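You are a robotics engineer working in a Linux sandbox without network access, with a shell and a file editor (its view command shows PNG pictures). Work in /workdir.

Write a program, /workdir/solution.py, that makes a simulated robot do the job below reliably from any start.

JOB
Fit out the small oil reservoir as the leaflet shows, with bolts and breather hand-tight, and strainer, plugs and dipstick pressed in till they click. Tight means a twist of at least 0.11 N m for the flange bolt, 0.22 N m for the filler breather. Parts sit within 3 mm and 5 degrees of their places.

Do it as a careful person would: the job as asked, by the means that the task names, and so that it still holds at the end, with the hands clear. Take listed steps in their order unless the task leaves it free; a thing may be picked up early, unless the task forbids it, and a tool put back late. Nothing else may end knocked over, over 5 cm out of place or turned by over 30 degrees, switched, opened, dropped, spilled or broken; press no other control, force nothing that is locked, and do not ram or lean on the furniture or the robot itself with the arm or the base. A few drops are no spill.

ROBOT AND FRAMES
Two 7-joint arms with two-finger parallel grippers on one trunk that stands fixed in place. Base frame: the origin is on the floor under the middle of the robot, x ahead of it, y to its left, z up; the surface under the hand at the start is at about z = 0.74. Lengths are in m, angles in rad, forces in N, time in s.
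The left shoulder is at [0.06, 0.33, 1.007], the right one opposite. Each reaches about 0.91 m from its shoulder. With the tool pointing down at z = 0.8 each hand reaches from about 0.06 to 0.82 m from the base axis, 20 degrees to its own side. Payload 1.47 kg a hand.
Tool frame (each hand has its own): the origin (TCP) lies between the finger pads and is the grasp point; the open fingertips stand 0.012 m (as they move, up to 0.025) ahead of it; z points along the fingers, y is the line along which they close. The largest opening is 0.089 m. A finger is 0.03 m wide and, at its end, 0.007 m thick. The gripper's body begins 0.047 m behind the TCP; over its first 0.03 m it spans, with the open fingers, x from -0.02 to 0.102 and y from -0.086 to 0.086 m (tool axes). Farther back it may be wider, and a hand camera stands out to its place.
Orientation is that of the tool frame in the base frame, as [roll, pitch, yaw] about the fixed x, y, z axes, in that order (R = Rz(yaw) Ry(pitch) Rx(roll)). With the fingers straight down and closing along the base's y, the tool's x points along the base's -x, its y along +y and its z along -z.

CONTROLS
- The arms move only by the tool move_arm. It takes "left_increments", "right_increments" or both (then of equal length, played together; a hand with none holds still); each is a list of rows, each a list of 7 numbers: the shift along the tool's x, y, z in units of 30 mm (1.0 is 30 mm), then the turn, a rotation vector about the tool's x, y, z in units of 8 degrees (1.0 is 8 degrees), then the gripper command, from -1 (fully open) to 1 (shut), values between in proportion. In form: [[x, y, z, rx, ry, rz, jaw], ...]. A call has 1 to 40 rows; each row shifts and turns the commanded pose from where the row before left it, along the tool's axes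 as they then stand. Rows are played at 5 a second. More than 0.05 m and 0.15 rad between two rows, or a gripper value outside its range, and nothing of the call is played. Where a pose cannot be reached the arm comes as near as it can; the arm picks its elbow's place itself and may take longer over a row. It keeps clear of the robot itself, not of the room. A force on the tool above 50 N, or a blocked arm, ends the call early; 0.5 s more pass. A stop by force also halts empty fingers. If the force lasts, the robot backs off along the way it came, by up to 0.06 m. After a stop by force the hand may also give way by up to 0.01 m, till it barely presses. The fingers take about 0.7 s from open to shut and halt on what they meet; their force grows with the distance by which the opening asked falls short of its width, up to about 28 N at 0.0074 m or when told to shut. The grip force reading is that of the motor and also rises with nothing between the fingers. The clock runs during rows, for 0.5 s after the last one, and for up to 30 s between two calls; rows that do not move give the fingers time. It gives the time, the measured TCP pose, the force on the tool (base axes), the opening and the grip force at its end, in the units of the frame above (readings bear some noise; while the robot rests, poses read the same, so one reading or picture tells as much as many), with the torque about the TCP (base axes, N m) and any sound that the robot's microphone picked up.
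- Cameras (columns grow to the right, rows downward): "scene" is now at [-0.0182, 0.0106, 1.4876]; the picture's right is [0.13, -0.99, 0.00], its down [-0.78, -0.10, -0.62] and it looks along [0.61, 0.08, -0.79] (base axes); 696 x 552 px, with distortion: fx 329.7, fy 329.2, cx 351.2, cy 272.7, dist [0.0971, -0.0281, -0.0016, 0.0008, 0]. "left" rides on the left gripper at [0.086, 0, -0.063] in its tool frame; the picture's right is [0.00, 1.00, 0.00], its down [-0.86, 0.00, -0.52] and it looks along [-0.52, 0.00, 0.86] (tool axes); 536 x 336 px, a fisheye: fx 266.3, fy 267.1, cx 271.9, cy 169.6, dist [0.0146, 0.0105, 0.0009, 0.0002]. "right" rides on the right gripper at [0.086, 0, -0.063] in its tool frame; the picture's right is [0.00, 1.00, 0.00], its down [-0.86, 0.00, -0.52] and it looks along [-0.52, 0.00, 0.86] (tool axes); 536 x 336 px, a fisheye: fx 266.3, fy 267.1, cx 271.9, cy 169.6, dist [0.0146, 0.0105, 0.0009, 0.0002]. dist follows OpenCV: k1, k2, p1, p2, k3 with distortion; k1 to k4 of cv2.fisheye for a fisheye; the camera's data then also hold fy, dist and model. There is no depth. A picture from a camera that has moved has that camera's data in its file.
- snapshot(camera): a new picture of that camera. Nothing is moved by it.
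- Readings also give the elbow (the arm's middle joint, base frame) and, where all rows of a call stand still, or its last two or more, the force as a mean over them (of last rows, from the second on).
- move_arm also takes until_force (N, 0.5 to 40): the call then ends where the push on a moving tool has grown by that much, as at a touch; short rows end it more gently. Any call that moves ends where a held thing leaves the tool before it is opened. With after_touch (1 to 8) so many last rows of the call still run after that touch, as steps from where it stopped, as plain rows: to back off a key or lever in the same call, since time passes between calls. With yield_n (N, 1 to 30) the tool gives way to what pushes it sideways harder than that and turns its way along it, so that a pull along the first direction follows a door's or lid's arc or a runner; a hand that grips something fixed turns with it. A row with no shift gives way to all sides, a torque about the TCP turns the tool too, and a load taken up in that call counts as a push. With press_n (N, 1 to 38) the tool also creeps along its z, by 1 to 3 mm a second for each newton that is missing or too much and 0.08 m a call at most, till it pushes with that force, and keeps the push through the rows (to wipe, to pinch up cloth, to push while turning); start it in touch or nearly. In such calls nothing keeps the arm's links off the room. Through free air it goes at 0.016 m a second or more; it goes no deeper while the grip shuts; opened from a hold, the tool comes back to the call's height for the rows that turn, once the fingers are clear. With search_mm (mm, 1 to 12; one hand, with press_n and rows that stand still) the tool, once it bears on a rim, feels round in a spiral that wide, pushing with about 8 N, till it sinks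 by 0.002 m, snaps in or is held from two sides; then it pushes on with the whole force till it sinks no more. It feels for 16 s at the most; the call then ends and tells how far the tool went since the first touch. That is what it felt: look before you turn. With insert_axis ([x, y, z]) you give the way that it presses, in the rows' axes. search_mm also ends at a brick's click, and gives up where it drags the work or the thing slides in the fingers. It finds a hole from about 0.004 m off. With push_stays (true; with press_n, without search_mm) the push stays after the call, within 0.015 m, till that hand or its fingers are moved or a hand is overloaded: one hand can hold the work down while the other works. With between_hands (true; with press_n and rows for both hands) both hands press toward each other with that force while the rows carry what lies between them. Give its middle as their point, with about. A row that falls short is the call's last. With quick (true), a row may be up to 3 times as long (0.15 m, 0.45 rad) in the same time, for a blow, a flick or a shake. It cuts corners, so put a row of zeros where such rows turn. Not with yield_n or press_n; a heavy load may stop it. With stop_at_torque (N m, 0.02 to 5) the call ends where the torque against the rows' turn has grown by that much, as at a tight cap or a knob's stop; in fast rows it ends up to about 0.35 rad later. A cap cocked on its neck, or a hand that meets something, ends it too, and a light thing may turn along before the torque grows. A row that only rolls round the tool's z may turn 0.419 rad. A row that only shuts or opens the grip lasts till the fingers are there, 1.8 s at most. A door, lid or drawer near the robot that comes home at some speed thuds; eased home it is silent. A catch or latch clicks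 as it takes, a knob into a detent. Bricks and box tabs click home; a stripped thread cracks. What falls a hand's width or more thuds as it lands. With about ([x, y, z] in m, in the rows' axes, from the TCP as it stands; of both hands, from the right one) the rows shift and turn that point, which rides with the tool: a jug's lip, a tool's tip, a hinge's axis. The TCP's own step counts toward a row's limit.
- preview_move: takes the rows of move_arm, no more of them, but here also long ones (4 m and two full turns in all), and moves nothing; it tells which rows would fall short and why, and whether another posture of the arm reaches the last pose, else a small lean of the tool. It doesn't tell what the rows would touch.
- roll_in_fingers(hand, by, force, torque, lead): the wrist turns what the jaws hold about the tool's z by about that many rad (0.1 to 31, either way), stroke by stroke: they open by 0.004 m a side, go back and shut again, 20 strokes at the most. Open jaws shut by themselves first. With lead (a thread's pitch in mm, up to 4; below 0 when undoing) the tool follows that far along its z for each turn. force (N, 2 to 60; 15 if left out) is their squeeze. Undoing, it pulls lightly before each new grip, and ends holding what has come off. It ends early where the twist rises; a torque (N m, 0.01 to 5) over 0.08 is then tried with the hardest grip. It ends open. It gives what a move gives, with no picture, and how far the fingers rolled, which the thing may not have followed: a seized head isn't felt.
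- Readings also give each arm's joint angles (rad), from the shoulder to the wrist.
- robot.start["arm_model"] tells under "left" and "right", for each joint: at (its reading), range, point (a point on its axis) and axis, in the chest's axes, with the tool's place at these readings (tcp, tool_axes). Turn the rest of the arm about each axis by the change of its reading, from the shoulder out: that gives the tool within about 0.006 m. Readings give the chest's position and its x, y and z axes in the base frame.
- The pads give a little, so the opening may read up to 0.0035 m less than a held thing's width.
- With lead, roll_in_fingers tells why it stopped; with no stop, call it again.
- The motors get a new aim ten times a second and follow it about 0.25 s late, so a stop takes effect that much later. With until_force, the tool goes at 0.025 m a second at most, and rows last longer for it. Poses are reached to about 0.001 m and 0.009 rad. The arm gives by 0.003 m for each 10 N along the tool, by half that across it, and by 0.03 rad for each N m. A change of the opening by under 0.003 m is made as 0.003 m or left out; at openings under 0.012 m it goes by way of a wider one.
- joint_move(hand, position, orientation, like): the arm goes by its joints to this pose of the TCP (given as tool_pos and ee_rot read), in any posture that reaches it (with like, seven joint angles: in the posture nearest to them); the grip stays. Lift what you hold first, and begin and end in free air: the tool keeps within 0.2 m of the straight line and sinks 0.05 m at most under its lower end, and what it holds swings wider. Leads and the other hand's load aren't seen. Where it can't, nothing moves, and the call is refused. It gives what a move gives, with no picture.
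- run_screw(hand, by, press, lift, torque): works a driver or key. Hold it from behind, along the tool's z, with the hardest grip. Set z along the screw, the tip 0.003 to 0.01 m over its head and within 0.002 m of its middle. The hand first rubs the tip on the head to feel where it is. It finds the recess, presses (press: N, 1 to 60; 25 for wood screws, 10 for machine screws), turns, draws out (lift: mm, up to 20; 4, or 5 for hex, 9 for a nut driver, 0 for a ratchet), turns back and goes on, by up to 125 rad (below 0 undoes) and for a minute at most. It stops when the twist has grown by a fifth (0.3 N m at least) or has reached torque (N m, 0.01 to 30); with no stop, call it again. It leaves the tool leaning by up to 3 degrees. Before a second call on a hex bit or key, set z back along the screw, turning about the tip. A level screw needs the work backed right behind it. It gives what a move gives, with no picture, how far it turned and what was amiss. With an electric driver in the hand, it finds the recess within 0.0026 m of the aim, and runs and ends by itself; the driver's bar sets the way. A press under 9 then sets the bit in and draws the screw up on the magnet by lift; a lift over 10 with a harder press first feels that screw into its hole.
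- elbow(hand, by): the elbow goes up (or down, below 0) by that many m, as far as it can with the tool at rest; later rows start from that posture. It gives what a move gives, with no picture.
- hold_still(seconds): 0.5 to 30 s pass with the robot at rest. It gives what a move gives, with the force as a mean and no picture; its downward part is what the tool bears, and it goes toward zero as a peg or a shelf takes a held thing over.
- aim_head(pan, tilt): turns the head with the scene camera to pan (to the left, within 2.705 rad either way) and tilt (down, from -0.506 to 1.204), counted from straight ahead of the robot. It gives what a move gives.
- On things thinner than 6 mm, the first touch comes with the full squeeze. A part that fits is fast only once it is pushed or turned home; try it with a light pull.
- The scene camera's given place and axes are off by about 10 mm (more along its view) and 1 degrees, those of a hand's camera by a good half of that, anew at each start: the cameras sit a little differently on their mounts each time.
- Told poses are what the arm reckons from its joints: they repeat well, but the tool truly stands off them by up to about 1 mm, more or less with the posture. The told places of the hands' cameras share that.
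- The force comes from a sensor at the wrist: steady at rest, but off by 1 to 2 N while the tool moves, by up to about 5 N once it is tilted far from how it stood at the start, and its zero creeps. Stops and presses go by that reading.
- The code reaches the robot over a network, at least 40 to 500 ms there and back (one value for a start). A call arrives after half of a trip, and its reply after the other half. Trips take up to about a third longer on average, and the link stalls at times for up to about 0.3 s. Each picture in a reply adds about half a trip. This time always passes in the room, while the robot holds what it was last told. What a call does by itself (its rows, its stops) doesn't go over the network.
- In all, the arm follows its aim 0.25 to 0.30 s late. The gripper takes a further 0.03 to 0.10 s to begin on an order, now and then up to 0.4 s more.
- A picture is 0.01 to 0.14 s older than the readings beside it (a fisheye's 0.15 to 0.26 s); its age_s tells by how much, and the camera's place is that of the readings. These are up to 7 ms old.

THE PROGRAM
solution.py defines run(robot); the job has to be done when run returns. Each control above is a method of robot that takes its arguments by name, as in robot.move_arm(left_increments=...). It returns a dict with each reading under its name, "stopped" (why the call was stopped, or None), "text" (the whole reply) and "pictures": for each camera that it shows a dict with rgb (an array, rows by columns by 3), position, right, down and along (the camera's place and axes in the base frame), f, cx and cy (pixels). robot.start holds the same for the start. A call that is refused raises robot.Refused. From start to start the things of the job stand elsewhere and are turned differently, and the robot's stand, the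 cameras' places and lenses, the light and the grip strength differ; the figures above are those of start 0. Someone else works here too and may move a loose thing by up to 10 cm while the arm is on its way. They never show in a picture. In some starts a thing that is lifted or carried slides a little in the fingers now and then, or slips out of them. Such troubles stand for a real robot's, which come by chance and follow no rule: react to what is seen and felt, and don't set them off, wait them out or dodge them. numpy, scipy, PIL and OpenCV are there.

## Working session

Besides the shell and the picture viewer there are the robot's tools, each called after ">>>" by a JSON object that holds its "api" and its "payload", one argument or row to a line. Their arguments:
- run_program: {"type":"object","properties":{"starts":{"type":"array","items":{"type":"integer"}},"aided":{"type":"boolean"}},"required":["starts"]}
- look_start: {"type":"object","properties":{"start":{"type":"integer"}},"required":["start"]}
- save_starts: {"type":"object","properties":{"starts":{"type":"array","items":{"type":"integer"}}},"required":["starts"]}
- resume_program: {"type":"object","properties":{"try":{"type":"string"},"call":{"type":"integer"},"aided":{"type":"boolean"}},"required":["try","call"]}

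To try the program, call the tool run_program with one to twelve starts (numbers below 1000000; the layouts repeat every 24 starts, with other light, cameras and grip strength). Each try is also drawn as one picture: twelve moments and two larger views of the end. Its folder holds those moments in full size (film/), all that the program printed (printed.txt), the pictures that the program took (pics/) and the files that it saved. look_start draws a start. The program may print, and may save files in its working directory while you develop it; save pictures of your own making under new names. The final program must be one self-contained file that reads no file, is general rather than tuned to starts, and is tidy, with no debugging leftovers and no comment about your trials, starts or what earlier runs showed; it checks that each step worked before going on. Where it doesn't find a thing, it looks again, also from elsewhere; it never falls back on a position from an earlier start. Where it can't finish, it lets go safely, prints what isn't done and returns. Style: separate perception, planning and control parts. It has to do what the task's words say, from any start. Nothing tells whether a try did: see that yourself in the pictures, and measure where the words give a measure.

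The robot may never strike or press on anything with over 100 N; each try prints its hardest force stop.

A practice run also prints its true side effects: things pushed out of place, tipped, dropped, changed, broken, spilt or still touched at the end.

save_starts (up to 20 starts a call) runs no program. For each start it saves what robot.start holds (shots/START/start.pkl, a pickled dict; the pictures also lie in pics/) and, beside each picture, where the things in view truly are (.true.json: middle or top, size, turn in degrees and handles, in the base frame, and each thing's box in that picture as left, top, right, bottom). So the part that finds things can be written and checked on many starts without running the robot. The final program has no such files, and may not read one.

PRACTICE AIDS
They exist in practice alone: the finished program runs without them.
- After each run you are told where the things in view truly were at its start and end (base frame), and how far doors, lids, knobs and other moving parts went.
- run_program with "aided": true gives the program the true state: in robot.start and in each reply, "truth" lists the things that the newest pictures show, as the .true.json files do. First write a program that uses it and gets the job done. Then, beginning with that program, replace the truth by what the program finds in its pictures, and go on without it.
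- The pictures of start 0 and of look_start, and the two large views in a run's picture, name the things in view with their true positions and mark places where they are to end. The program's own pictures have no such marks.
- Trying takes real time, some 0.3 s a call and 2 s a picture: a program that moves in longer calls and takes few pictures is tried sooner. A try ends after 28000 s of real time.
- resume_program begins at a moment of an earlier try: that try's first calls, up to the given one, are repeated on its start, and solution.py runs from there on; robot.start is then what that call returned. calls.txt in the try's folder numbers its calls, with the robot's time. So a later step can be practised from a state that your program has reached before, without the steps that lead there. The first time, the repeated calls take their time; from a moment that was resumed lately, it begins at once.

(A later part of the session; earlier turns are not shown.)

```bash
cd /workdir && cat src/d_finding.py
```

```text
def bench_tint(views, tank):
    """The colour of the bench round the reservoir, as this camera shows it."""
    points = tank.out(grid(span(-0.22, 0.22, 0.01), span(-0.45, 0.45, 0.01), [-BENCH_BELOW_FLANGE]))
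    colours = []
    for view in views:
        pixels, shown = view.shows(points, [(TANK, tank)])
        colours.append(view.sample(view.rgb, pixels[None])[0, shown])
    colours = np.vstack(colours)
    red, green, blue = np.log(colours[colours.max(1) <= max(CLIPPED, np.percentile(colours.max(1), 5))] + 8.0).T
    return np.median([red - blue, red + blue - 2 * green], 1)


def resting(kind, tilts, step):
    """The frames in which the thing can rest with these tilts, its anchor over the origin."""
    def angles(period):
        return span(0, period, step)[:-1] if period else [0]

    frames = []
    for tilt in tilts:
        for azimuth, spin in grid(angles(2 * np.pi if np.sin(tilt) > 0.01 else 0), angles(kind.period)):
            axes = about_z(azimuth) @ turn([0, tilt, 0]) @ about_z(spin)
            height = -(kind.shape.corners @ axes[2]).min() + (0 if tilt else kind.lift)
            frames.append(Frame(np.r_[-(axes @ kind.anchor)[:2], height], axes))
    return frames


class BenchMap:
    """Views laid together on level planes, to find things on the bench by their colours."""
    CELL, COARSE = 2 * MM, 4

    def __init__(self, views, outline):
        self.views, self.low = views, outline.min(0)[:2]
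        self.size = self.COARSE * np.ceil(np.ptp(outline, axis=0)[:2] / self.CELL / self.COARSE).astype(int)
        self.coarse = [low + self.CELL * (np.arange(0, size, self.COARSE) + (self.COARSE - 1) / 2)
                       for low, size in zip(self.low, self.size)]
        rim = sample_lines(outline, np.roll(outline, -1, 0), 0.01)[0]
        self.beyond = [cv2.fillPoly(np.ones(view.size[::-1], np.uint8), [np.int32(view.project(rim).clip(-4000, 4000))], 0)
                       for view in views]

    def place(self, cells):
        return self.low + self.CELL * np.asarray(cells)

    def fuse(self, images, z, screens):
        """The weighted mean of one image for each view on this plane, and where it is known."""
        points = grid(*self.coarse, [z]).reshape(*(self.size // self.COARSE), 3)
        total = weight = 0
        for view, image, beyond in zip(self.views, images, self.beyond):
            covered = np.max([beyond, *(view.silhouette(*screen) for screen in [*view.fingers, *screens])], 0)
            pixels, rays = view.project(points), view.camera.at - points
            trust = view.in_picture(pixels) * (0.3 * rays[..., 2].clip(0) / (rays ** 2).sum(2)) ** 3
            u, v, trust = cv2.split(cv2.resize(np.dstack([pixels, trust]).astype(np.float32), self.size[::-1]))
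            trust = trust * (cv2.remap(cv2.dilate(covered, np.ones((4, 4))), u, v, cv2.INTER_NEAREST, borderValue=1) == 0)
            total, weight = total + trust * cv2.remap(image, u, v, cv2.INTER_LINEAR), weight + trust
        return total / (weight + 1e-9), (weight > 0.06).astype(np.float32)

    def stencil(self, kind, frame):
        """The thing's painted part from above, and a band round it."""
        reach = int(np.linalg.norm(frame.out(kind.paint)[:, :2], axis=1).max() / self.CELL) + 8
        inside = np.zeros((2 * reach + 1,) * 2, np.float32)
        for solid in kind.shape.solids[kind.painted]:
            cells = np.round(frame.out(solid.corners)[:, 1::-1] / self.CELL + reach).astype(np.int32)
            cv2.fillConvexPoly(inside, cv2.convexHull(cells), 1)
        apart = ndimage.distance_transform_edt(inside == 0)
        return inside, np.float32((apart > 1.5) & (apart < 6))

    def spot(self, kind, z, screens, count):
        """The likeliest frames of the thing on a top at this height."""
        images = [view.likeness(kind.tint) for view in self.views]
        frames, scores, planes = resting(kind, kind.tilts, np.clip(9 * MM / kind.radius, 5 * DEG, 60 * DEG)), [], {}
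        for frame in frames:
            height = round((frame.out(kind.anchor)[2] + frame.out(kind.paint)[:, 2].max()) / 2 / 0.004) * 0.004
            if height not in planes:
                like, known = self.fuse(images, z + height, screens)
                planes[height] = like * known, known
            inside, band = self.stencil(kind, frame)
            means = [cv2.filter2D(planes[height][0], -1, part, borderType=cv2.BORDER_CONSTANT)
                     / np.maximum(cv2.filter2D(planes[height][1], -1, part, borderType=cv2.BORDER_CONSTANT), least * part.sum())
                     for part, least in ((inside, 0.75), (band, 0.3))]
            scores.append(means[0] - means[1])
        best, which = np.max(scores, 0), np.argmax(scores, 0)
        found = []
        while len(found) < count and best.max() > 0.2:
            cell = np.unravel_index(best.argmax(), best.shape)
            found.append(frames[which[cell]].moved(np.r_[self.place(cell), z]))
            cv2.circle(best, (int(cell[1]), int(cell[0])), int(1.5 * min(kind.radius, 0.06) / self.CELL), 0, -1)
        return found


@dataclass
class Sighting:
    """A thing's place, with how well its colour and its edges bear that out (0 to 1)."""
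    frame: Frame
    colour: float
    edges: float

    @property
    def score(self):
        return (self.colour + 2 * self.edges) / 3


def sighting(kind, views, frame, screens):
    colours = []
    for view in views:
        pixels, shown = view.shows(frame.out(kind.swatches), screens)
        colours += [*view.sample(view.likeness(kind.tint), pixels[None])[0, shown]]
    return Sighting(frame, sum(colours) / max(len(colours), 10), share_seen(views, kind.shape, frame, screens))


def best_views(kind, views, frame, screens, count):
    """The views that show the thing largest."""
    sizes = np.array([view.shows(frame.out(kind.swatches), screens)[1].mean() / np.linalg.norm(view.camera.at - frame.at)
                      for view in views])
    return [views[i] for i in np.argsort(-sizes)[:count] if sizes[i] > 0.3 * sizes.max()]


def refine(kind, views, frame, screens):
    """Fit a resting thing closely. One that stands on an end is kept plumb."""
    lean = 0.06 if np.sin(frame.tilt) > 0.01 else 0
    return fit(views, kind.shape, frame, np.diag([2 * MM, 2 * MM, 1 * MM, lean, lean, 0.06]), screens)


def merit(views, shape, frame, screens):
    return search(views, shape, [frame], np.zeros((1, 3)), screens)[0]


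def best_fit(kind, views, frames, reach, lifts, screens):
    """The best fit of the thing from these starting frames, shifted sideways by up to `reach` and up by `lifts`."""
    pixel = min(np.linalg.norm(view.camera.at - frames[0].at) / view.lens["f"] for view in views)
    shifts = grid(*[span(-reach, reach, max(1.6 * pixel, reach / 10))] * 2, lifts)
    tries = sorted((search(views, kind.shape, [frame], shifts, screens) for frame in frames), key=lambda found: -found[0])
    rivals = {round(frame.tilt / (25 * DEG)): frame for _, frame in tries[::-1]}
    fits = [refine(kind, views, frame, screens) for frame in {*rivals.values(), *(frame for _, frame in tries[:3])}]
    return max(fits, key=lambda frame: merit(views, kind.shape, frame, screens))


def recognise(kind, views, rough, z, screens, lifts=(0,), tilts=None):
    """Find out how a thing rests on a top at height z, or `lifts` over it, near its rough place."""
    if len(kind.tilts) > 1:
        spot = np.r_[rough.out(kind.anchor)[:2], z]
        frames = [frame.moved(spot) for frame in resting(kind, tilts or kind.tilts, 20 * DEG)]
        return sighting(kind, views, best_fit(kind, views, frames, 8 * MM, lifts, screens), screens)
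    wide = [kind.radius / 4, kind.radius / 8] if kind.radius > 0.1 else [max(kind.radius / 5, 8 * MM)]
    for reach in (*wide, 8 * MM):
        yaws = np.add.outer(span(-reach, reach, max(2 * MM, reach / 10)) / kind.radius,
                            np.arange(0, kind.period - 0.1, np.pi / 2))
        middle = np.r_[rough.out(kind.anchor)[:2], z + kind.lift + kind.half_height + kind.anchor[2]]
        frames = [Frame(middle, about_z(rough.yaw + yaw)) @ Frame(-kind.anchor) for yaw in yaws.ravel()]
        rough = best_fit(kind, views, frames or [rough], reach, lifts, screens)
    return sighting(kind, views, rough, screens)


def fit_in_hand(kind, view, held, screens):
    """Where the held thing is in the tool's axes, allowing for a slide downward, and the share of its edges seen."""
    across, still = view.tool.axes[:, 1], np.zeros(3)
    along = np.cross(across, UP)
    shifts = grid(span(-2 * MM, 10 * MM, 0.5 * MM), [-3 * MM, 0, 3 * MM] if kind.radius > 0.05 else [0]) @ np.array([-UP, along])
    frame = search([view], kind.shape, [view.tool @ held], shifts, screens)[1]
    freedoms = np.array([[*along * 0.7 * MM, *still], [*across * 0.5 * MM, *still], [*UP * 3 * MM, *still],
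                         [*still, *across * 0.01], [*still, *frame.axis * 0.06]])
    frame = fit([view], kind.shape, frame, freedoms, screens)
    return view.tool.inverse() @ frame, share_seen([view], kind.shape, frame, screens)


def fit_offered(kind, views, frame, screens):
    """Where a part that one hand offers to the other is, as both cameras show it, and the share of its edges seen."""
    shifts = grid(*[span(-3 * MM, 3 * MM, 0.75 * MM)] * 2, span(-8 * MM, 3 * MM, 0.75 * MM))
    frame = search(views, kind.shape, [frame], shifts, screens)[1]
    frame = fit(views, kind.shape, frame, np.diag([1 * MM] * 3 + [0.03] * 3), screens)
    return frame, share_seen(views, kind.shape, frame, screens)


@dataclass(eq=False)
class Thing:
    kind: Kind
    frame: Frame = None     # where it was last known to be
    known: bool = False     # whether it is still taken to be there
    seat: Seat = None       # on which it has been put
    done: bool = False      # whether it has been made fast there and checked
    turned: float = 0       # how far it has been screwed in
    setbacks: int = 0       # how often a trip with it has failed
    failed: tuple = ()      # the headings with which the fingers did not get hold of it
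    doubts: int = 0         # how often a passing look has missed it


class Scene:
    """What is known of the bench and of the things on it."""
    SEEN, SURE, GONE = 0.40, 0.45, 0.33     # scores of a sighting
    # The order of looking: large things first. Kinds that look alike vie for the same spots.
    TIERS = [(LEAFLET,), (GASKET,), (COVER,), (HOLDER,), (STAND,), (DIPSTICK,), (STRAINER, BREATHER),
             (SCREEN, BLUE_PLUG, RED_PLUG), (BOLT,)]

    def __init__(self, tank):
        self.tank = tank
        self.things = [Thing(kind) for tier in self.TIERS for kind in tier
                       for _ in range(len(BOLT_HOLES) if kind is BOLT else 1)]
        self.rest = []          # the shape and frame of the gasket's rest
        self.mistakes = []      # kinds and places at which a close look found nothing

    @property
    def z(self):
        return self.tank.at[2] - BENCH_BELOW_FLANGE

    @property
    def outline(self):
        return self.tank.out(BENCH_TOP)

    def all(self, kind):
        return [thing for thing in self.things if thing.kind is kind]

    def solids(self, *leaving_out):
        """The shape and frame of everything whose place is known."""
        return [(TANK, self.tank), *self.rest,
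                *((thing.kind.shape, thing.frame) for thing in self.things if thing.known and thing not in leaving_out)]

    def lost(self, *kinds):
        return [thing for thing in self.things if not thing.known and (not kinds or thing.kind in kinds)]

    def find(self, views):
        """Look for the lost things in these views."""
        chart = BenchMap(views, self.outline)
        for tier in self.TIERS:
            seen = [(kind, found) for kind in tier if self.lost(kind) for found in self.candidates(kind, chart)]
            for kind, found in sorted(seen, key=lambda pair: -self.credit(*pair)):
                taken = any(other.known and np.linalg.norm(other.frame.at - found.frame.at) < 1.5 * kind.radius
                            for other in self.things if other.kind in tier)
                if self.lost(kind) and not taken and self.credit(kind, found) > self.SEEN:
                    self.record(self.lost(kind)[0], found.frame)

    def candidates(self, kind, chart):
        screens = self.solids()
        spots = chart.spot(kind, self.z, screens, len(self.lost(kind)) + 2)
        if kind is DIPSTICK:
            spots += [stand.frame for stand in self.all(STAND) if stand.known]
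        return [recognise(kind, views, spot, self.z, screens) for spot in spots
                if (views := best_views(kind, chart.views, spot, screens, 3))]

    def credit(self, kind, found):
        """A sighting's score, less something for each time that a close look there found nothing."""
        return found.score - 0.1 * sum(kind is other and np.linalg.norm(at - found.frame.at) < 0.01
                                       for other, at in self.mistakes)

    def record(self, thing, frame):
        thing.frame, thing.known = frame, True
        if thing.kind is GASKET and not self.rest:
            self.rest = [(REST.shape, Frame(np.r_[frame.at[:2], self.z + REST.half_height], frame.axes))]

    def distrust(self, thing):
        thing.known = False
        self.mistakes.append((thing.kind, thing.frame.at))

    def measure(self, thing, views):
        """Find the thing exactly in close views of it. Tells whether it is there."""
        kind, screens = thing.kind, self.solids(thing)
        below = thing.frame.out(kind.shape.corners)[:, 2].min()
        top = below if below > self.z + 0.04 else self.z
        lifts = span(-kind.lift, 0 if kind.lift else 24 * MM, 3 * MM)
        found = recognise(kind, views, thing.frame, top, screens, lifts)
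        if kind.low_grips and (found.score < 0.52 or found.frame.tilt > 10 * DEG):
            propped = recognise(kind, views, thing.frame, top, screens, lifts[:3], tuple(span(20, 160, 20) * DEG))
            found = max(found, propped, key=lambda one: one.score - 0.02 * (one is propped))
        note('measured', kind.name, found.colour, found.edges)
        thing.frame = found.frame
        if found.score < self.SURE:
            self.distrust(thing)
        return thing.known

    def sight_seat(self, views, tank, seat, hiding=()):
        """The reservoir's frame, corrected by what these views show round the seat."""
        cover = self.all(COVER)[0]
        if seat.on_cover:
            shape, local, screens = COVER.shape, Frame(cover.seat.home), self.solids(cover)
        else:
            shape, local, screens = TANK, Frame(np.zeros(3)), self.solids()[1:]
        frame = fit(views, shape, tank @ local, np.diag([1.5 * MM, 1.5 * MM, 0, 0, 0, 0.008]), [*screens, *hiding])
        return frame @ local.inverse()

    def find_on_seat(self, thing, seat, views, tank):
        """Tells whether these views show the part sitting on this seat, and if so, takes note of how."""
        kind, screens = thing.kind, self.solids(thing)
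        spins = span(0, kind.period, 10 * DEG)[:-1] if kind.period and not seat.keyed else [0]
        frames = [tank @ Frame(seat.home, about_z(spin)) for spin in spins]
        shifts = grid(*[span(-1 * MM, 1 * MM, 1 * MM)] * 2, span(-1 * MM, seat.bears + 2 * MM, 1 * MM))
        frame = search(views, kind.shape, frames, shifts, screens)[1]
        frame = fit(views, kind.shape, frame, np.diag([0.5 * MM, 0.5 * MM, 1 * MM, 0, 0, 0.03]), screens)
        found, off = sighting(kind, views, frame, screens), tank.into(frame.at) - seat.home
        note('on seat', kind.name, found.colour, found.edges, off * 1e3, truth=(kind, frame))
        if found.edges < 0.3 or found.colour < 0.3 or np.hypot(*off[:2]) > 3 * MM or off[2] > seat.bears + 3 * MM:
            return False
        self.record(thing, Frame(tank.out(seat.home), frame.axes))
        return True

    def notice_changes(self, views, target):
        """Forget the places of the target's neighbours that are no longer there. Tells whether there were any."""
        gone = []
        for thing in self.things:
            if not thing.known or thing.seat or thing is target or thing.kind is LEAFLET or thing.doubts > 1:
                continue
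            screens, points = self.solids(thing), thing.frame.out(thing.kind.swatches)
            showing = [view for view in views if view.shows(points, screens)[1].mean() > 0.6
                       and np.linalg.norm(view.camera.at - thing.frame.at) < 0.3]
            if showing:
                frame = refine(thing.kind, showing, thing.frame, screens)
                if sighting(thing.kind, showing, frame, screens).score < self.GONE:
                    gone.append(thing)
        for thing in gone:
            thing.known, thing.doubts = False, thing.doubts + 1
        return bool(gone)
```

```bash
cd /workdir && cat src/a_geometry.py && cat dev/rec.py dev/build.sh dev/ed.py dev/tr.sh
```

```text
"""Fit out the oil reservoir: strainer, gasket, cover, bolts, screen, breather, plugs, dipstick.

The file has five parts: geometry, the known shapes, perception, planning, control, and then
the job that ties them together. Lengths are in m and angles in rad.
"""
from contextlib import suppress
from copy import copy
from dataclasses import dataclass, field, replace
from functools import cached_property, lru_cache
from itertools import islice

import cv2
import numpy as np
from scipy import ndimage
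from scipy.optimize import least_squares, linear_sum_assignment
from scipy.spatial import KDTree
from scipy.spatial.transform import Rotation

MM = 0.001
DEG = np.pi / 180
UP = np.array([0.0, 0.0, 1.0])


class Trouble(Exception):
    """A step did not go as planned; whoever catches this looks again and retries."""


# ======================================================================================
# Geometry
# ======================================================================================

def unit(v):
    return v / np.maximum(np.linalg.norm(v, axis=-1, keepdims=True), 1e-12)


def wrap(angle, period=2 * np.pi):
    return (angle + period / 2) % period - period / 2


def bearing(v):
    return np.arctan2(v[..., 1], v[..., 0])


def level(angle):
    """The level unit vector with this bearing."""
    return np.stack([np.cos(angle), np.sin(angle), np.zeros_like(angle)], -1)


def turn(rotvec):
    return Rotation.from_rotvec(rotvec).as_matrix()


def rotvec_of(matrix):
    return Rotation.from_matrix(matrix).as_rotvec()


def about_z(angle):
    return turn(np.multiply.outer(angle, UP))


def grid(*axes):
    """All combinations of the given values, one to a row."""
    return np.stack(np.meshgrid(*axes, indexing="ij"), -1).reshape(-1, len(axes))


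def span(low, high, step):
    """Evenly spaced values from low to high, at most step apart."""
    return np.linspace(low, high, int(np.ceil((high - low) / step - 1e-9)) + 1)


@dataclass(frozen=True, eq=False)
class Frame:
    """A rigid placement: where the origin is and how the axes (columns) point."""
    at: np.ndarray
    axes: np.ndarray = field(default_factory=lambda: np.eye(3))

    def out(self, points):
        return points @ self.axes.T + self.at

    def into(self, points):
        return (points - self.at) @ self.axes

    def __matmul__(self, other):
        return Frame(self.out(other.at), self.axes @ other.axes)

    def inverse(self):
        return Frame(-self.at @ self.axes, self.axes.T)

    def moved(self, shift, rotvec=(0, 0, 0)):
        return Frame(self.at + shift, turn(rotvec) @ self.axes)

    @property
    def axis(self):
        return self.axes[:, 2]

    @property
    def tilt(self):
        return np.arccos(np.clip(self.axes[2, 2], -1, 1))

    @property
    def yaw(self):
        return bearing(self.axes[:, 0])


# A tool pose is [x, y, z, heading, lean]. The jaws always close along a level line. The heading
# is the bearing of the camera's side of the hand; with a lean above 0 the fingers point that way.

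def tool_axes(poses):
    poses = np.asarray(poses)
    ahead, lean = level(poses[..., 3]), poses[..., 4, None]
    x = ahead * np.cos(lean) + UP * np.sin(lean)
    z = ahead * np.sin(lean) - UP * np.cos(lean)
    return np.stack([x, np.cross(z, x), z], -1)


def tool_frame(pose):
    return Frame(np.array(pose[:3], float), tool_axes(pose))


def pose_of(frame):
    heading = bearing(frame.axes[:, 1]) + np.pi / 2
    return np.r_[frame.at, wrap(heading), np.arctan2(frame.axis @ level(heading), -frame.axis[2])]


def poses_holding(local, targets, headings, leans):
    """Tool poses that put the points `local` (tool axes) at `targets`."""
    poses = np.zeros((len(headings), 5))
    poses[:, 3], poses[:, 4] = headings, leans
    poses[:, :3] = targets - (tool_axes(poses) @ np.asarray(local)[..., None])[..., 0]
    return poses


def raised(poses, height):
    return poses + np.multiply.outer(height, [0, 0, 1, 0, 0])


class Solid:
    """A convex body between two level outlines; a round one has no upright edges."""

    def __init__(self, bottom, top, round_=False):
        self.bottom, self.top, self.round = bottom, top, round_
        self.corners = np.vstack([bottom, top])
        sides = unit(np.cross(np.roll(bottom, -1, 0) - bottom, top - bottom))
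        self.normals = np.vstack([sides, UP, -UP])
        self.offsets = np.r_[(sides * bottom).sum(1), top[0, 2], -bottom[0, 2]]

    def hides(self, points, eye):
        """Which points this body hides from the eye."""
        closing = unit(eye - points) @ self.normals.T
        with np.errstate(divide="ignore", invalid="ignore"):
            meets = (self.offsets - points @ self.normals.T) / closing
        enters = np.where(closing < 0, meets, 0).max(1).clip(0)
        leaves = np.where(closing >= 0, meets, np.inf).min(1)
        return leaves - enters > 0.5 * MM

    def edges(self):
        """Its edges as (starts, ends) of straight pieces."""
        rims = [(rim, np.roll(rim, -1, 0)) for rim in (self.bottom, self.top)]
        return rims if self.round else rims + [(self.bottom, self.top)]

    def faces(self):
        """The outlines of its faces, with points enough to be drawn through a fisheye."""
        sides = np.stack([self.bottom, np.roll(self.bottom, -1, 0), np.roll(self.top, -1, 0), self.top], 1)
        steps = np.arange(0, 1, 1 if self.round else 1 / 8)[:, None]
        return [(corners[:, :, None] + steps * (np.roll(corners, -1, 1) - corners)[:, :, None]).reshape(len(corners), -1, 3)
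                for corners in (sides, np.array([self.bottom, self.top]))]

    def flanks(self, eye):
        """The two lines at which a round body's side turns away from the eye."""
        low, high = self.bottom.mean(0), self.top.mean(0)
        r_low, r_high = np.linalg.norm(self.bottom[0] - low), np.linalg.norm(self.top[0] - high)
        r_eye = r_low + (r_high - r_low) * (eye[2] - low[2]) / (high[2] - low[2])
        cosine = r_eye / max(np.linalg.norm((eye - low)[:2]), 1e-9)
        if abs(cosine) >= 1:
            return np.zeros((0, 3)), np.zeros((0, 3))
        outward = level(bearing(eye - low) + np.arccos(cosine) * np.array([-1, 1]))
        return low + r_low * outward, high + r_high * outward


def ring(radius, z, x=0, y=0, count=None):
    """A level outline; all arguments in mm."""
    count = count or int(np.clip(radius * 3, 20, 60))
    return (level(np.arange(count) * 2 * np.pi / count) * radius + [x, y, z]) * MM


def drum(radius, z0, z1, x=0, y=0, top_radius=None):
    bottom = ring(radius, z0, x, y)
    return Solid(bottom, ring(top_radius or radius, z1, x, y, len(bottom)), round_=True)


def hexagon(across_flats, z0, z1):
    """A hexagonal prism with two of its flats facing along y."""
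    return Solid(*(ring(across_flats / np.sqrt(3), z, count=6) for z in (z0, z1)))


def block(x0, x1, y0, y1, z0, z1):
    return Solid(*(np.array([[x0, y0, z], [x1, y0, z], [x1, y1, z], [x0, y1, z]]) * MM for z in (z0, z1)))


def sample_lines(starts, ends, step):
    """Points along straight pieces, with each point's direction and the length it stands for."""
    lengths = np.linalg.norm(ends - starts, axis=1)
    counts = np.maximum(1, np.round(lengths / step)).astype(int)
    line = np.repeat(np.arange(len(starts)), counts)
    along = (np.arange(len(line)) - np.repeat(np.cumsum(counts) - counts, counts) + 0.5) / counts[line]
    return (starts[line] + along[:, None] * (ends - starts)[line], unit(ends - starts)[line],
            (lengths / counts)[line])


class Shape:
    """Solids, with further outlines (holes, rings) on their faces. z is the axis, upward as fitted."""

    def __init__(self, solids, marks=(), drawn=None, step=2 * MM):
        self.solids, self.step = solids, step
        self.drawn = solids if drawn is None else drawn
        lines = [edge for solid in self.drawn for edge in solid.edges()]
        lines += [(mark, np.roll(mark, -1, 0)) for mark in marks]
        self.samples = sample_lines(*(np.vstack(ends) for ends in zip(*lines)), step)
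        self.corners = np.vstack([solid.corners for solid in solids])
        self.radius = np.linalg.norm(self.corners, axis=1).max()

    def hides(self, points, eye):
        return np.any([solid.hides(points, eye) for solid in self.solids], 0)

    def outline(self, eye):
        """Points, directions and lengths of the edges that show from the eye (own axes)."""
        samples = self.samples
        flanks = [solid.flanks(eye) for solid in self.drawn if solid.round]
        if flanks:
            extra = sample_lines(*(np.vstack(ends) for ends in zip(*flanks)), self.step)
            samples = [np.concatenate(pair) for pair in zip(samples, extra)]
        shown = ~self.hides(samples[0], eye)
        return [values[shown] for values in samples]



# ---------------------------------------------------------------- development recorder
import pickle as _pickle, time as _time
CAP=2000
class _Enough(BaseException): pass
class _Recorder:
    def __init__(s,robot):
        s._r=robot; s.start=robot.start; s.Refused=robot.Refused; s.log=[]; s.last=robot.start; s.n=0; s.calls=open('trace.txt','w'); s.tag=''; s.truth=[]
    def held(s,r,h):
        if not r.get('truth') or r[h+'_finger_gap']>.06: return ''
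        F=Frame(np.array(r[h+'_tool_pos']),Rotation.from_euler('xyz',r[h+'_ee_rot']).as_matrix())
        T=[t for t in r['truth'] if _NAMES.get(t['name'])==s.part]
        if not T: return ''
        t=min(T,key=lambda t:np.linalg.norm(t['centre']-F.at))
        return 'PART %s %s %s tilt %s'%(s.part,t['centre'],np.round(F.into(np.array(t['centre']))*1e3,1).tolist(),t.get('tilt'))
    part=''
    def __getattr__(s,name):
        def f(**k):
            s.n+=1
            try: r=getattr(s._r,name)(**k)
            except s.Refused as e:
                print(s.n,name,'REFUSED',e,file=s.calls,flush=True); raise
            if name=='snapshot':
                c=k['camera']; s.log.append(dict(pic={**r['pictures'][c],'rgb':cv2.imencode('.png',r['pictures'][c]['rgb'])[1]},cam=c,tag=s.tag,truth=r.get('truth'),state={a:b for a,b in s.last.items() if a not in('pictures','truth','arm_model','text')},n=s.n))
                print(s.n,'snapshot',c,'#%d'%(len(s.log)-1),s.tag,file=s.calls,flush=True)
            else:
                s.last=r
                if r['clock']>CAP: raise _Enough()
                h=k.get('hand') or ('left' if 'left_increments' in k else 'right')
                o={a:(round(b,3) if isinstance(b,float) else b) for a,b in k.items() if 'increments' not in a and a not in('hand','like','position','orientation','insert_axis')}
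                x={a:str(b)[:70 if a=='stopped' else 160] for a,b in r.items() if b is not None and not a.startswith(('stopped in','left_','right_','chest','head','pictures','truth','text','clock','stops so')) and 'joints allow' not in a}
                print(s.n,r['clock'],name[:5],h[0],len(k.get(h+'_increments',[])),o or '',r[h+'_tool_pos'],r[h+'_ee_rot'],'F',r[h+'_wrist_force'],'T',r[h+'_torque'],'g',r[h+'_finger_gap'],'q',np.round(r[h+'_joint angles'],1).tolist(),x or '',s.held(r,h),file=s.calls,flush=True)
            return r
        return f
_NAMES={'suction strainer':'strainer','cork gasket':'gasket','cover plate':'cover','flange bolt':'bolt','filler screen':'screen','filler breather':'breather','blue port plug':'blue plug','red port plug':'red plug','dipstick':'dipstick','dipstick stand':'dipstick stand','bolt holder':'holder'}
def note(*a,truth=None):
    out=[x if isinstance(x,(str,bool)) else np.round(np.array(x,float),3 if np.ndim(x)==0 else 2 if np.abs(x).max()<1 else 1).tolist() for x in a]
    if truth and REC.log and REC.log[-1]['truth']:
        T=[t for t in REC.log[-1]['truth'] if _NAMES.get(t['name'])==truth[0].name]
        if T:
            t=min(T,key=lambda t:np.linalg.norm(t['centre']-truth[1].at)); out+=['err',np.round((truth[1].at-t['centre'])*1e3,1).tolist(),'tilt %.0f/%d'%(truth[1].tilt/DEG,t['tilt'])]
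    print('##',REC.n,REC.last['clock'],'#%d'%(len(REC.log)-1),*out,file=REC.calls,flush=True)
_print=print
def print(*a,**k):
    if 'file' not in k: _print('##',REC.n,REC.last['clock'],'#%d'%(len(REC.log)-1),*a,file=REC.calls,flush=True); a=('[%d]'%REC.n,*a)
    if 'file' in k or not str(a[1:2]).startswith("('Trying"): _print(*a,**k)
_Fitter=Fitter
class Fitter(_Fitter):
    def __init__(s,r): global FIT; FIT=s; super().__init__(r)
    def pick(s,hand,thing,move,views):
        REC.part=thing.kind.name; super().pick(hand,thing,move,views); g=hand.grasp; REC.tag='gripped'; hand.look(); REC.log[-1]['held']=(g.kind.name,g.held.at,g.held.axes); REC.tag=''
        note('gripped',g.held.at*1e3,g.lean/DEG)
    def check_grasp(s,hand):
        g=hand.grasp
        try: return super().check_grasp(hand)
        finally: REC.log[-1]['held']=(g.kind.name,g.held.at,g.held.axes)
_look=Hand.look
def _look2(s):
    v=_look(s); REC.log[-1].update(mount=s.mount,bench_tint=s.bench_tint,tank=s.tank and (s.tank.at,s.tank.yaw),things=[(t.kind.name,t.frame.at,t.frame.axes,t.known) for t in FIT.scene.things if t.frame is not None]); return v
Hand.look=_look2
_run=run
def run(robot):
    global REC
    REC=_Recorder(robot); t=_time.process_time()
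    try: _run(REC)
    except _Enough: print('CUT OFF')
    finally:
        _pickle.dump(REC.log,open('log.pkl','wb')); print('cpu',round(_time.process_time()-t),'pictures',len(REC.log))
#!/bin/bash
# build.sh [extra file] ; "final" leaves the recorder and the notes out
cd /workdir
if [ "$1" = final ]; then cat src/*.py | grep -v '^ *note(' > solution.py
elif [ -n "$1" ]; then cat src/*.py $1 dev/rec.py > solution.py
else cat src/*.py dev/rec.py > solution.py; fi
python3 -c "import ast;ast.parse(open('/workdir/solution.py').read())"; wc -l solution.py
def sub(p,a,b):
    s=open(p).read(); assert s.count(a)==1,(p,a,s.count(a)); open(p,'w').write(s.replace(a,b))
def cut(p,a,z,b):
    s=open(p).read(); assert s.count(a)==1,(p,a,s.count(a)); i=s.index(a); j=s.index(z,i+1) if z else len(s); open(p,'w').write(s[:i]+b+s[j:])
A,B,C,D,E_,F,G,H=['/workdir/src/'+n+'.py' for n in 'a_geometry b_shapes c_perception d_finding e_planning f_grasping g_control h_job'.split()]
R='/workdir/dev/rec.py'
#!/bin/bash
# tr.sh RUNDIRSUFFIX from to [width]
awk -v a=$2 -v b=$3 '{n=($1=="##")?$2:$1} n>=a && n<=b' $(ls -d /workdir/runs/*_start$1 | tail -1)/trace.txt | sed -e 's/move_ //; s/, /,/g' | cut -c1-${4:-210}
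```

```bash
cd /workdir && cat src/c_perception.py; cat dev/lib.py; cat dev/t34.py
```

```text
# ======================================================================================
# Perception
# ======================================================================================

CHANCE_EDGE = 0.25      # an outline with less support than this speaks against a placement
CLIPPED = 248           # the level from which a colour channel may be overexposed


class View:
    """One picture, with the camera's place and the things that stand in the camera's way."""
    BINS = 8

    def __init__(self, picture, tool=None, gap=OPENING, mount=np.zeros(6), bench_tint=(0, 0)):
        self.rgb, self.lens, self.tool, self.bench_tint = picture["rgb"], picture, tool, bench_tint
        axes = np.c_[picture["right"], picture["down"], picture["along"]]
        self.told = Frame(np.array(picture["position"], float), Rotation.from_matrix(axes).as_matrix())
        self.fingers = [] if tool is None else [(fingers(round(gap / MM)), tool)]
        self.size = np.array(self.rgb.shape[1::-1])
        self.image = cv2.GaussianBlur(np.log(self.rgb.astype(np.float32) + 24), (0, 0), 0.6)
        self.likenesses = {}
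        self.tank = None        # where this view alone shows the reservoir
        self.mount(mount)

    def mount(self, error):
        """Correct the camera's told place by a shift and a turn in its own axes."""
        self.camera = self.told @ Frame(error[:3], turn(error[3:]))
        self.silhouettes = {}

    def project(self, points):
        x, y, z = np.moveaxis(self.camera.into(points), -1, 0)
        k = self.lens["dist"]
        if len(k) == 4:
            off_axis = np.hypot(x, y) + 1e-12
            angle = np.arctan2(off_axis, z)
            scale = angle * np.polyval([*k[::-1], 1], angle ** 2) / off_axis
            u, v = x * scale, y * scale
        else:
            x, y = np.clip([x, y] / np.maximum(z, 1e-3), -1.6, 1.6)
            r2 = x * x + y * y
            scale = 1 + r2 * (k[0] + r2 * (k[1] + r2 * k[4]))
            u = x * scale + 2 * k[2] * x * y + k[3] * (r2 + 2 * x * x)
            v = y * scale + 2 * k[3] * x * y + k[2] * (r2 + 2 * y * y)
        return np.stack([self.lens["f"] * u + self.lens["cx"], self.lens["fy"] * v + self.lens["cy"]], -1)

    def in_picture(self, pixels, border=4):
        centred = np.abs(pixels - (self.size - 1) / 2)
        return (centred < self.size / 2 - border).all(-1) & (centred.sum(-1) < self.size.sum() / 2 - 45)

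    def silhouette(self, shape, frame):
        """The pixels that this thing covers."""
        if (shape, frame) not in self.silhouettes:
            mask = np.zeros(self.size[::-1], np.uint8)
            for faces in (frame.out(faces) for solid in shape.solids for faces in solid.faces()):
                ahead = (self.camera.into(faces)[..., 2] > 0).any(1)
                for face in np.round(self.project(faces[ahead]).clip(-4000, 4000)).astype(np.int32):
                    cv2.fillPoly(mask, [face], 1)
            self.silhouettes[shape, frame] = mask
        return self.silhouettes[shape, frame]

    def shows(self, points, screens=()):
        """The points' pixels, and which are in plain view; `screens` are (shape, frame) pairs."""
        pixels = self.project(points)
        shown = self.in_picture(pixels)
        u, v = np.where(shown[:, None], pixels + 0.5, 0).astype(int).T
        for shape, frame in [*self.fingers, *screens]:
            behind = shown & (self.silhouette(shape, frame)[v, u] > 0)
            if behind.any():
                shown[behind] = ~shape.hides(frame.into(points[behind]), frame.into(self.camera.at))
        return pixels, shown

    def sample(self, image, pixels):
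        pixels = pixels.astype(np.float32)
        return cv2.remap(image, pixels[..., 0], pixels[..., 1], cv2.INTER_LINEAR, borderMode=cv2.BORDER_REPLICATE)

    @cached_property
    def tints(self):
        """Each pixel's colour regardless of brightness: red against blue, and both against green.

        Where glare on the wood overexposes green or red, they are made up from the other channels.
        """
        red, green, blue = np.moveaxis(cv2.GaussianBlur(np.log(self.rgb.astype(np.float32) + 8), (0, 0), 0.7), 2, 0)
        red_lead, green_lead = np.float32([[0.5, 0.5], [0.5, -0.5]]) @ np.float32(self.bench_tint)
        top = np.log(CLIPPED + 8)
        green = np.where((green > top) & (blue < top - 0.1), np.maximum(green, blue + green_lead), green)
        red = np.where(red > top, np.maximum(red, green + red_lead + 0.65 * (green - blue - green_lead)), red)
        return np.dstack([red - blue, red + blue - 2 * green])

    def likeness(self, tint):
        """How much each pixel differs from the bench in the way of this tint, from 0 to 1."""
        if tint not in self.likenesses:
            axes = np.array([tint, [-tint[1], tint[0]]]) / np.dot(tint, tint)
            along, across = np.moveaxis((self.tints - self.bench_tint) @ axes.T, 2, 0)
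            self.likenesses[tint] = np.float32((along / 0.8).clip(0, 1) * (3 - along).clip(0, 1)
                                               * np.exp(-(across / (0.12 + 0.25 * along.clip(0))) ** 2))
        return self.likenesses[tint]

    @cached_property
    def edges(self):
        """For each of BINS directions, how clear an edge across it is at each pixel (0 to 1)."""
        gx, gy = (cv2.Sobel(self.image, -1, *order, scale=1 / 8) for order in ((1, 0), (0, 1)))
        slopes = [np.sqrt(((np.cos(a) * gx + np.sin(a) * gy) ** 2).mean(2), dtype=np.float32)
                  for a in np.arange(self.BINS) * np.pi / self.BINS]
        clear = [np.maximum(slope - 0.9 * slopes[i - self.BINS // 2] - 0.008, 0) for i, slope in enumerate(slopes)]
        return np.array([cv2.GaussianBlur(c / (c + 0.025), (0, 0), 0.7) for c in clear])


@dataclass
class Trace:
    """A shape's outline as it should show in one view."""
    points: np.ndarray      # base frame
    pixels: np.ndarray
    normals: np.ndarray     # in the picture, across the edge
    lengths: np.ndarray     # pixels of edge that each point stands for
    slopes: np.ndarray      # pixels for each metre of shift, (n, 2, 3)


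def trace(view, shape, frame, screens=()):
    points, directions, lengths = shape.outline(frame.into(view.camera.at))
    points, directions = frame.out(points), directions @ frame.axes.T
    pixels, shown = view.shows(points, screens)
    points, directions, lengths, pixels = points[shown], directions[shown], lengths[shown], pixels[shown]
    slopes = (view.project(points[:, None] + 1e-5 * np.eye(3)) - pixels[:, None]).transpose(0, 2, 1) / 1e-5
    along = (slopes @ directions[..., None])[..., 0]
    return Trace(points, pixels, unit(along[:, ::-1] * [1, -1]), lengths * np.linalg.norm(along, axis=1), slopes)


def edge_support(view, outline, shifts=np.zeros((1, 3))):
    """For each shift of the shape, the pixels of its outline that lie on a clear edge."""
    moved = outline.pixels[..., None] + outline.slopes @ shifts.T
    u, v = (np.clip(moved[:, i] + 0.5, 0, view.size[i] - 1).astype(np.int32) for i in (0, 1))
    bins = np.round(bearing(outline.normals) * view.BINS / np.pi).astype(int) % view.BINS
    return outline.lengths @ view.edges[bins[:, None], v, u]


def share_seen(views, shape, frame, screens=()):
    """How much of the shape's outline the pictures bear out, from 0 to 1."""
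    outlines = [trace(view, shape, frame, screens) for view in views]
    return (sum(edge_support(view, outline)[0] for view, outline in zip(views, outlines))
            / max(sum(outline.lengths.sum() for outline in outlines), 20))


def search(views, shape, frames, shifts, screens=()):
    """The best score and placement among these frames, each tried at all these small shifts."""
    scores = np.zeros((len(frames), len(shifts)))
    for i, frame in enumerate(frames):
        for view in views:
            outline = trace(view, shape, frame, screens)
            scores[i] += edge_support(view, outline, shifts) - CHANCE_EDGE * outline.lengths.sum()
    i, j = np.unravel_index(scores.argmax(), scores.shape)
    return scores[i, j], frames[i].moved(shifts[j])


def edge_offsets(view, outline, reach):
    """How far the picture's edge lies from each outline point, and how much to trust that."""
    steps = np.arange(-reach - 1, reach + 1.01, 0.5)
    across = outline.pixels[:, None] + steps[:, None] * outline.normals[:, None]
    along = (outline.normals[:, ::-1] * [1, -1])[:, None]
    profile = sum(view.sample(view.image, across + k * along) for k in (-1, 0, 1)) / 3
    slope = np.sqrt(((profile[:, 2:] - profile[:, :-2]) ** 2).mean(2))
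    before, here, after, steps = slope[:, :-2], slope[:, 1:-1], slope[:, 2:], steps[2:-2]
    merit = np.where((here >= before) & (here >= after), here / (here + 0.05), 0)
    pick = (merit / (1 + 0.5 * (steps / reach) ** 2)).argmax(1)
    before, here, after, merit = (a[np.arange(len(pick)), pick] for a in (before, here, after, merit))
    offsets = steps[pick] + 0.25 * (before - after) / np.minimum(before - 2 * here + after, -1e-6)
    return offsets, np.where(here > 0.015, merit, 0) * np.minimum(outline.lengths, 3)


def fit(views, shape, frame, freedoms, screens=(), reaches=(3, 2.5, 2, 1.5, 1.5)):
    """Move the shape onto the pictures' edges.

    Each row of `freedoms` is a shift and a turn (base axes) that it is about as likely to be off by.
    """
    total = np.zeros(len(freedoms))
    for reach in reaches:
        rows, offsets, weights = [], [], []
        for view in views:
            outline = trace(view, shape, frame, screens)
            if len(outline.points) > 5:
                pull = (outline.normals[:, None] @ outline.slopes)[:, 0]
                rows.append(np.c_[pull, np.cross(outline.points - frame.at, pull)] @ freedoms.T)
                found = edge_offsets(view, outline, reach)
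                offsets.append(found[0])
                weights.append(found[1])
        if not rows:
            break
        rows, offsets, weights = np.vstack(rows), np.concatenate(offsets), np.concatenate(weights)
        step = np.zeros(len(freedoms))
        for _ in range(4):
            trust = 0.3 * weights / (1 + ((offsets - rows @ step) / (0.4 * reach)) ** 2)
            step = np.linalg.solve((rows.T * trust) @ rows + np.eye(len(step)), rows.T @ (trust * offsets) - total)
        total += step
        frame = frame.moved(*np.split(step @ freedoms, 2))
    return frame


def find_tank(view, bench):
    """The reservoir's rough place in the scene picture: a bright flange round a dark opening."""
    step = 2 * MM
    x, y = np.meshgrid(span(-0.08, 0.08, step), span(-0.13, 0.13, step), indexing="ij")
    pattern = np.where((np.abs(x) < 0.066) & (np.abs(y) < 0.062), 1.0, 0.3) * (np.hypot(x, y) > 0.042)
    xs, ys = span(0.2, 0.95, step), span(-0.5, 0.5, step)
    plane = grid(xs, ys, [bench + BENCH_BELOW_FLANGE]).reshape(len(xs), len(ys), 3)
    blue = view.sample(view.rgb[..., 2].astype(np.float32), view.project(plane))
    match = cv2.matchTemplate(blue, pattern.astype(np.float32), cv2.TM_CCOEFF_NORMED)
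    i, j = np.unravel_index(np.argmax(match), match.shape)
    return Frame(plane[i + len(x) // 2, j + x.shape[1] // 2]), match[i, j]


def tank_in_view(view, guess, reach):
    """The reservoir's place as this one view alone shows it, and the share of its edges found."""
    tiles, ray = grid(*[span(-reach, reach, 0.02)] * 2, [0]), unit(guess.at - view.camera.at)
    frames = [guess.moved(tile, UP * yaw * DEG) for tile in tiles for yaw in span(-6, 6, 2)]
    shifts = grid(*[span(-0.011, 0.011, 2 * MM)] * 2, span(-0.016, 0.016, 4 * MM)) @ np.array([[1, 0, 0], [0, 1, 0], ray])
    frame = search([view], TANK, frames, shifts)[1]
    frame = fit([view], TANK, frame, np.diag([0.01] * 3 + [0.002, 0.002, 0.02]), reaches=(6, 5, 4))
    frame = fit([view], TANK, frame, np.diag([0.01] * 3 + [0.02] * 3))
    return frame, share_seen([view], TANK, frame)


def calibrate(views, guess, height_doubt):
    """The camera's mounting error and the reservoir's place that best explain these views of it."""
    points = TANK.samples[0][::8]
    seen = [view.project(view.tank.out(points)) for view in views]
    doubts = np.array([0.005] * 3 + [0.012] * 3 + [0.05, 0.05, height_doubt, 0.2])
    views = [copy(view) for view in views]

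    def misfit(x):
        tank = Frame(guess.at + x[6:9], about_z(x[9]))
        for view in views:
            view.mount(x[:6])
        errors = [(view.project(tank.out(points)) - pixels).ravel() for view, pixels in zip(views, seen)]
        return np.r_[np.concatenate(errors) * 0.4, x / doubts]

    best = least_squares(misfit, np.zeros(10), x_scale=1e-3).x
    return best[:6], Frame(guess.at + best[6:9], about_z(best[9]))
import sys,glob,pickle,time,json
sys.path.insert(0,'/workdir/dev')
from mont import mont
for _f in sorted(glob.glob('/workdir/src/*.py')): exec(compile(open(_f).read(),_f,'exec'))
np.set_printoptions(precision=4,suppress=True,linewidth=200)
def mkview(d,mount=np.zeros(6)):
    h=d['cam']
    if d['pic']['rgb'].ndim<3: d['pic']['rgb']=cv2.imdecode(d['pic']['rgb'],1)
    if h=='scene': return View(d['pic'])
    st=d['state']; v=View(d['pic'],Frame(np.array(st[h+'_tool_pos']),Rotation.from_euler('xyz',st[h+'_ee_rot']).as_matrix()),st[h+'_finger_gap'],mount); v.d=d; return v
def draw(v,items,scale=3,box=None,centre=None):
    im=cv2.resize(v.rgb,None,fx=scale,fy=scale,interpolation=cv2.INTER_CUBIC); allp=[]
    for shape,frame in items:
        for u in trace(v,shape,frame).pixels: cv2.circle(im,tuple(np.round(((u+.5)*scale-.5)*16).astype(int)),12,(0,255,0),-1,cv2.LINE_AA,4)
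    if box is not None:
        c=v.project(items[0][1].at if centre is None else centre)*scale; im=cv2.getRectSubPix(im,(int(box*scale),int(box*scale)),tuple(map(float,c)))
    return im
NAMES={'suction strainer':'strainer','cork gasket':'gasket','cover plate':'cover','flange bolt':'bolt','filler screen':'screen','filler breather':'breather','blue port plug':'blue plug','red port plug':'red plug','dipstick':'dipstick','dipstick stand':'stand','bolt holder':'holder','gasket rest':'rest','leaflet':'leaflet'}
def true_frame(t):
    n=NAMES[t['name']]; R=about_z((t['yaw']+(90 if n in('gasket','cover') else 0))*DEG)
    if t.get('tilt'): R=R@turn([0,t['tilt']*DEG,0])
    return Frame(np.array(t['centre'],float),R)
def load(run):
    L=pickle.load(open(run+'/log.pkl','rb'))
    V=[]
    for d in L:
        v=mkview(d,L[0][d['cam']][0] if d['cam']!='scene' else np.zeros(6)); v.d=d; v.tag=d['tag']; v.cam=d['cam']; V.append(v)
    tanks={h:Frame(L[0][h][1],about_z(L[0][h][2])) for h in('left','right')}
    for h in tanks:
        bt=bench_tint([v for v in V if v.cam==h and v.tag=='tank'],tanks[h])
        for v in V:
            if v.cam==h: v.bench_tint=bt
    return V,tanks
def closes(run):
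    V,tanks=load(run); G={}
    for v in V:
        if v.tag.startswith('close'): G.setdefault(v.tag,[]).append(v)
    for tag,vs in G.items():
        w=tag.split(); n=' '.join(w[1:-2]); c=np.array(list(map(float,w[-2:])))
        T=[t for t in vs[-1].d['truth'] if NAMES.get(t['name'])==n]
        if not T: continue
        t=min(T,key=lambda t:np.linalg.norm(t['centre'][:2]-c))
        if np.linalg.norm(t['centre'][:2]-c)<.01: yield n,t,vs,tanks[vs[0].cam]
RUNS=sorted(glob.glob('/workdir/runs/016_*'))
KINDS={'strainer':STRAINER,'gasket':GASKET,'cover':COVER,'bolt':BOLT,'screen':SCREEN,'breather':BREATHER,'blue plug':BLUE_PLUG,'red plug':RED_PLUG,'dipstick':DIPSTICK,'stand':STAND,'holder':HOLDER,'rest':REST,'leaflet':LEAFLET}
SHAPES={k:v.shape for k,v in KINDS.items()}
def layout(s):
    """a Scene filled from the truth of a saved start"""
    st=pickle.load(open(f'/workdir/shots/{s}/start.pkl','rb')); T={}
    for f in glob.glob(f'/workdir/shots/{s}/pics/*.true.json'):
        for t in json.load(open(f))['things']: T[t['name'],tuple(t['centre'])]=t
    for r in RUNS:
        if int(r.split('start')[1])%24==s:
            L=pickle.load(open(r+'/log.pkl','rb')); T={}
            for d in L[:14]:
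                for t in d['truth']: T[t['name'],tuple(np.round(t['centre'],2)) if 'bolt' in t['name'] else 0]=t
    T=list(T.values()); rough=find_tank(View(st['pictures']['scene']),.74)[0].at
    h=[np.array(t['centre'])+[.12,.295,.125] for t in T if t['name']=='bolt holder'][0]
    at=h if np.linalg.norm(h-rough)<.03 else np.r_[np.round((rough[0]-.02)/.05)*.05+.02,np.round((rough[1]+.01)/.05)*.05-.01,.876]
    sc=Scene(Frame(at))
    for t in T:
        k=KINDS[NAMES[t['name']]]; free=[x for x in sc.all(k) if not x.known]
        if free: sc.record(free[0],true_frame(t))
    return st,sc
def load2(run):
    L=pickle.load(open(run+'/log.pkl','rb')); V=[]
    for i,d in enumerate(L):
        v=mkview(d,d.get('mount',np.zeros(6))); v.d=d; v.tag=d['tag']; v.cam=d['cam']; v.bench_tint=d.get('bench_tint',(0,0)); v.i=i; V.append(v)
    return V
KN={**KINDS,'dipstick stand':STAND}
def scene_at(v):
    sc=Scene(Frame(v.d['tank'][0],about_z(v.d['tank'][1]))); used=[]
    seats=[s for st in LEAFLET_STEPS for s in st]
    for n,at,ax,known in v.d['things']:
        t=[x for x in sc.all(KN[n]) if x.frame is None][0]; t.frame=Frame(at,ax); t.known=known
        for s in seats:
            if known and s.kind is t.kind and np.linalg.norm(sc.tank.out(s.home)-at)<.006: t.seat=s; t.done=True
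    if 'rest' in v.d and v.d['rest']: sc.rest=[(REST.shape,Frame(*v.d['rest']))]
    return sc
def truth_near(v,name,at):
    T=[t for t in v.d['truth'] if NAMES.get(t['name'])==name]
    return min(T,key=lambda t:np.linalg.norm(t['centre']-at)) if T else None
def note(*a,**k): pass
# planning coverage for toppled or moved parts
exec(open('dev/lib.py').read())
cv2.setNumThreads(1)
st=pickle.load(open('/workdir/shots/0/start.pkl','rb')); arms=[Arm(n,st) for n in('left','right')]
name=sys.argv[1]; kind=KN[name]; rng=np.random.default_rng(int(sys.argv[2])); N=int(sys.argv[3])
runs=sorted(glob.glob('runs/021_*'))+sorted(glob.glob('runs/016_*'))[:0]
S=[]
for r in runs:
    L=pickle.load(open(r+'/log.pkl','rb')); d=next((d for d in L if d.get('things')),None)
    if d: 
        d={k:d[k] for k in('tank','things')}; S.append((r[-3:],d))
class V: pass
for n in range(N):
    r,d=S[rng.integers(len(S))]; v=V(); v.d=d; sc=scene_at(v)
    for stp in LEAFLET_STEPS:
        if any(s.kind is kind for s in stp): seats=[s for s in stp if s.kind is kind]; break
        for s in stp:
            t=[t for t in sc.all(s.kind) if not t.seat][0]; t.frame=sc.tank@Frame(s.home); t.seat=s; t.known=True
    T=[t for t in sc.all(kind) if t.known]
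    if not T: continue
    th=T[rng.integers(len(T))]; ter=terrain_of(sc,th)
    for _ in range(200):
        tilt=kind.tilts[1] if len(kind.tilts)>1 and rng.random()<.75 else 0
        F=resting(replace(kind,lift=0),[tilt],7*DEG); f=F[rng.integers(len(F))]
        f=f.moved(np.r_[th.frame.at[:2]+level(rng.uniform(0,7))[:2]*rng.uniform(.01,.1),sc.z])
        P=f.out(skin(kind.shape.solids,.004))
        if (ter.height(P,0)<sc.z+.002).all() and cv2.pointPolygonTest(np.float32(sc.outline[:,:2]),f.at[:2],True)>.02: break
    else: continue
    th.frame=f; seat_=seats[rng.integers(len(seats))]; t0=time.time()
    p=plan_trip(arms,sc,th,seat_)
    o='NONE' if p is None else '%s%d(%.1f) %s%s'%(p.pick.arm.name[0],round(p.pick.pose[4]/DEG),p.pick.cost,'H%.1f '%p.handover.cost if p.handover else '','SHIFT' if p.put is None else ('seat' if p.seat is seat_ else 'spot')+' %d(%.1f)'%(round(p.put.pose[4]/DEG),p.put.cost))
    if p and p.seat is not seat_:
        g=p.put.grasp if p.put else p.pick.grasp
        if plan_set_down(p.put.arm if p.put else p.pick.arm,sc,ter,g) is None: o+=' NO SETDOWN'
    print(r,np.round(sc.tank.into(f.at)[:2]*1e3),np.round(f.at[:2],2),'tilt %d az %d'%(f.tilt/DEG,bearing(f.axis)/DEG),'%.0fs'%(time.time()-t0),o,flush=True)
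```

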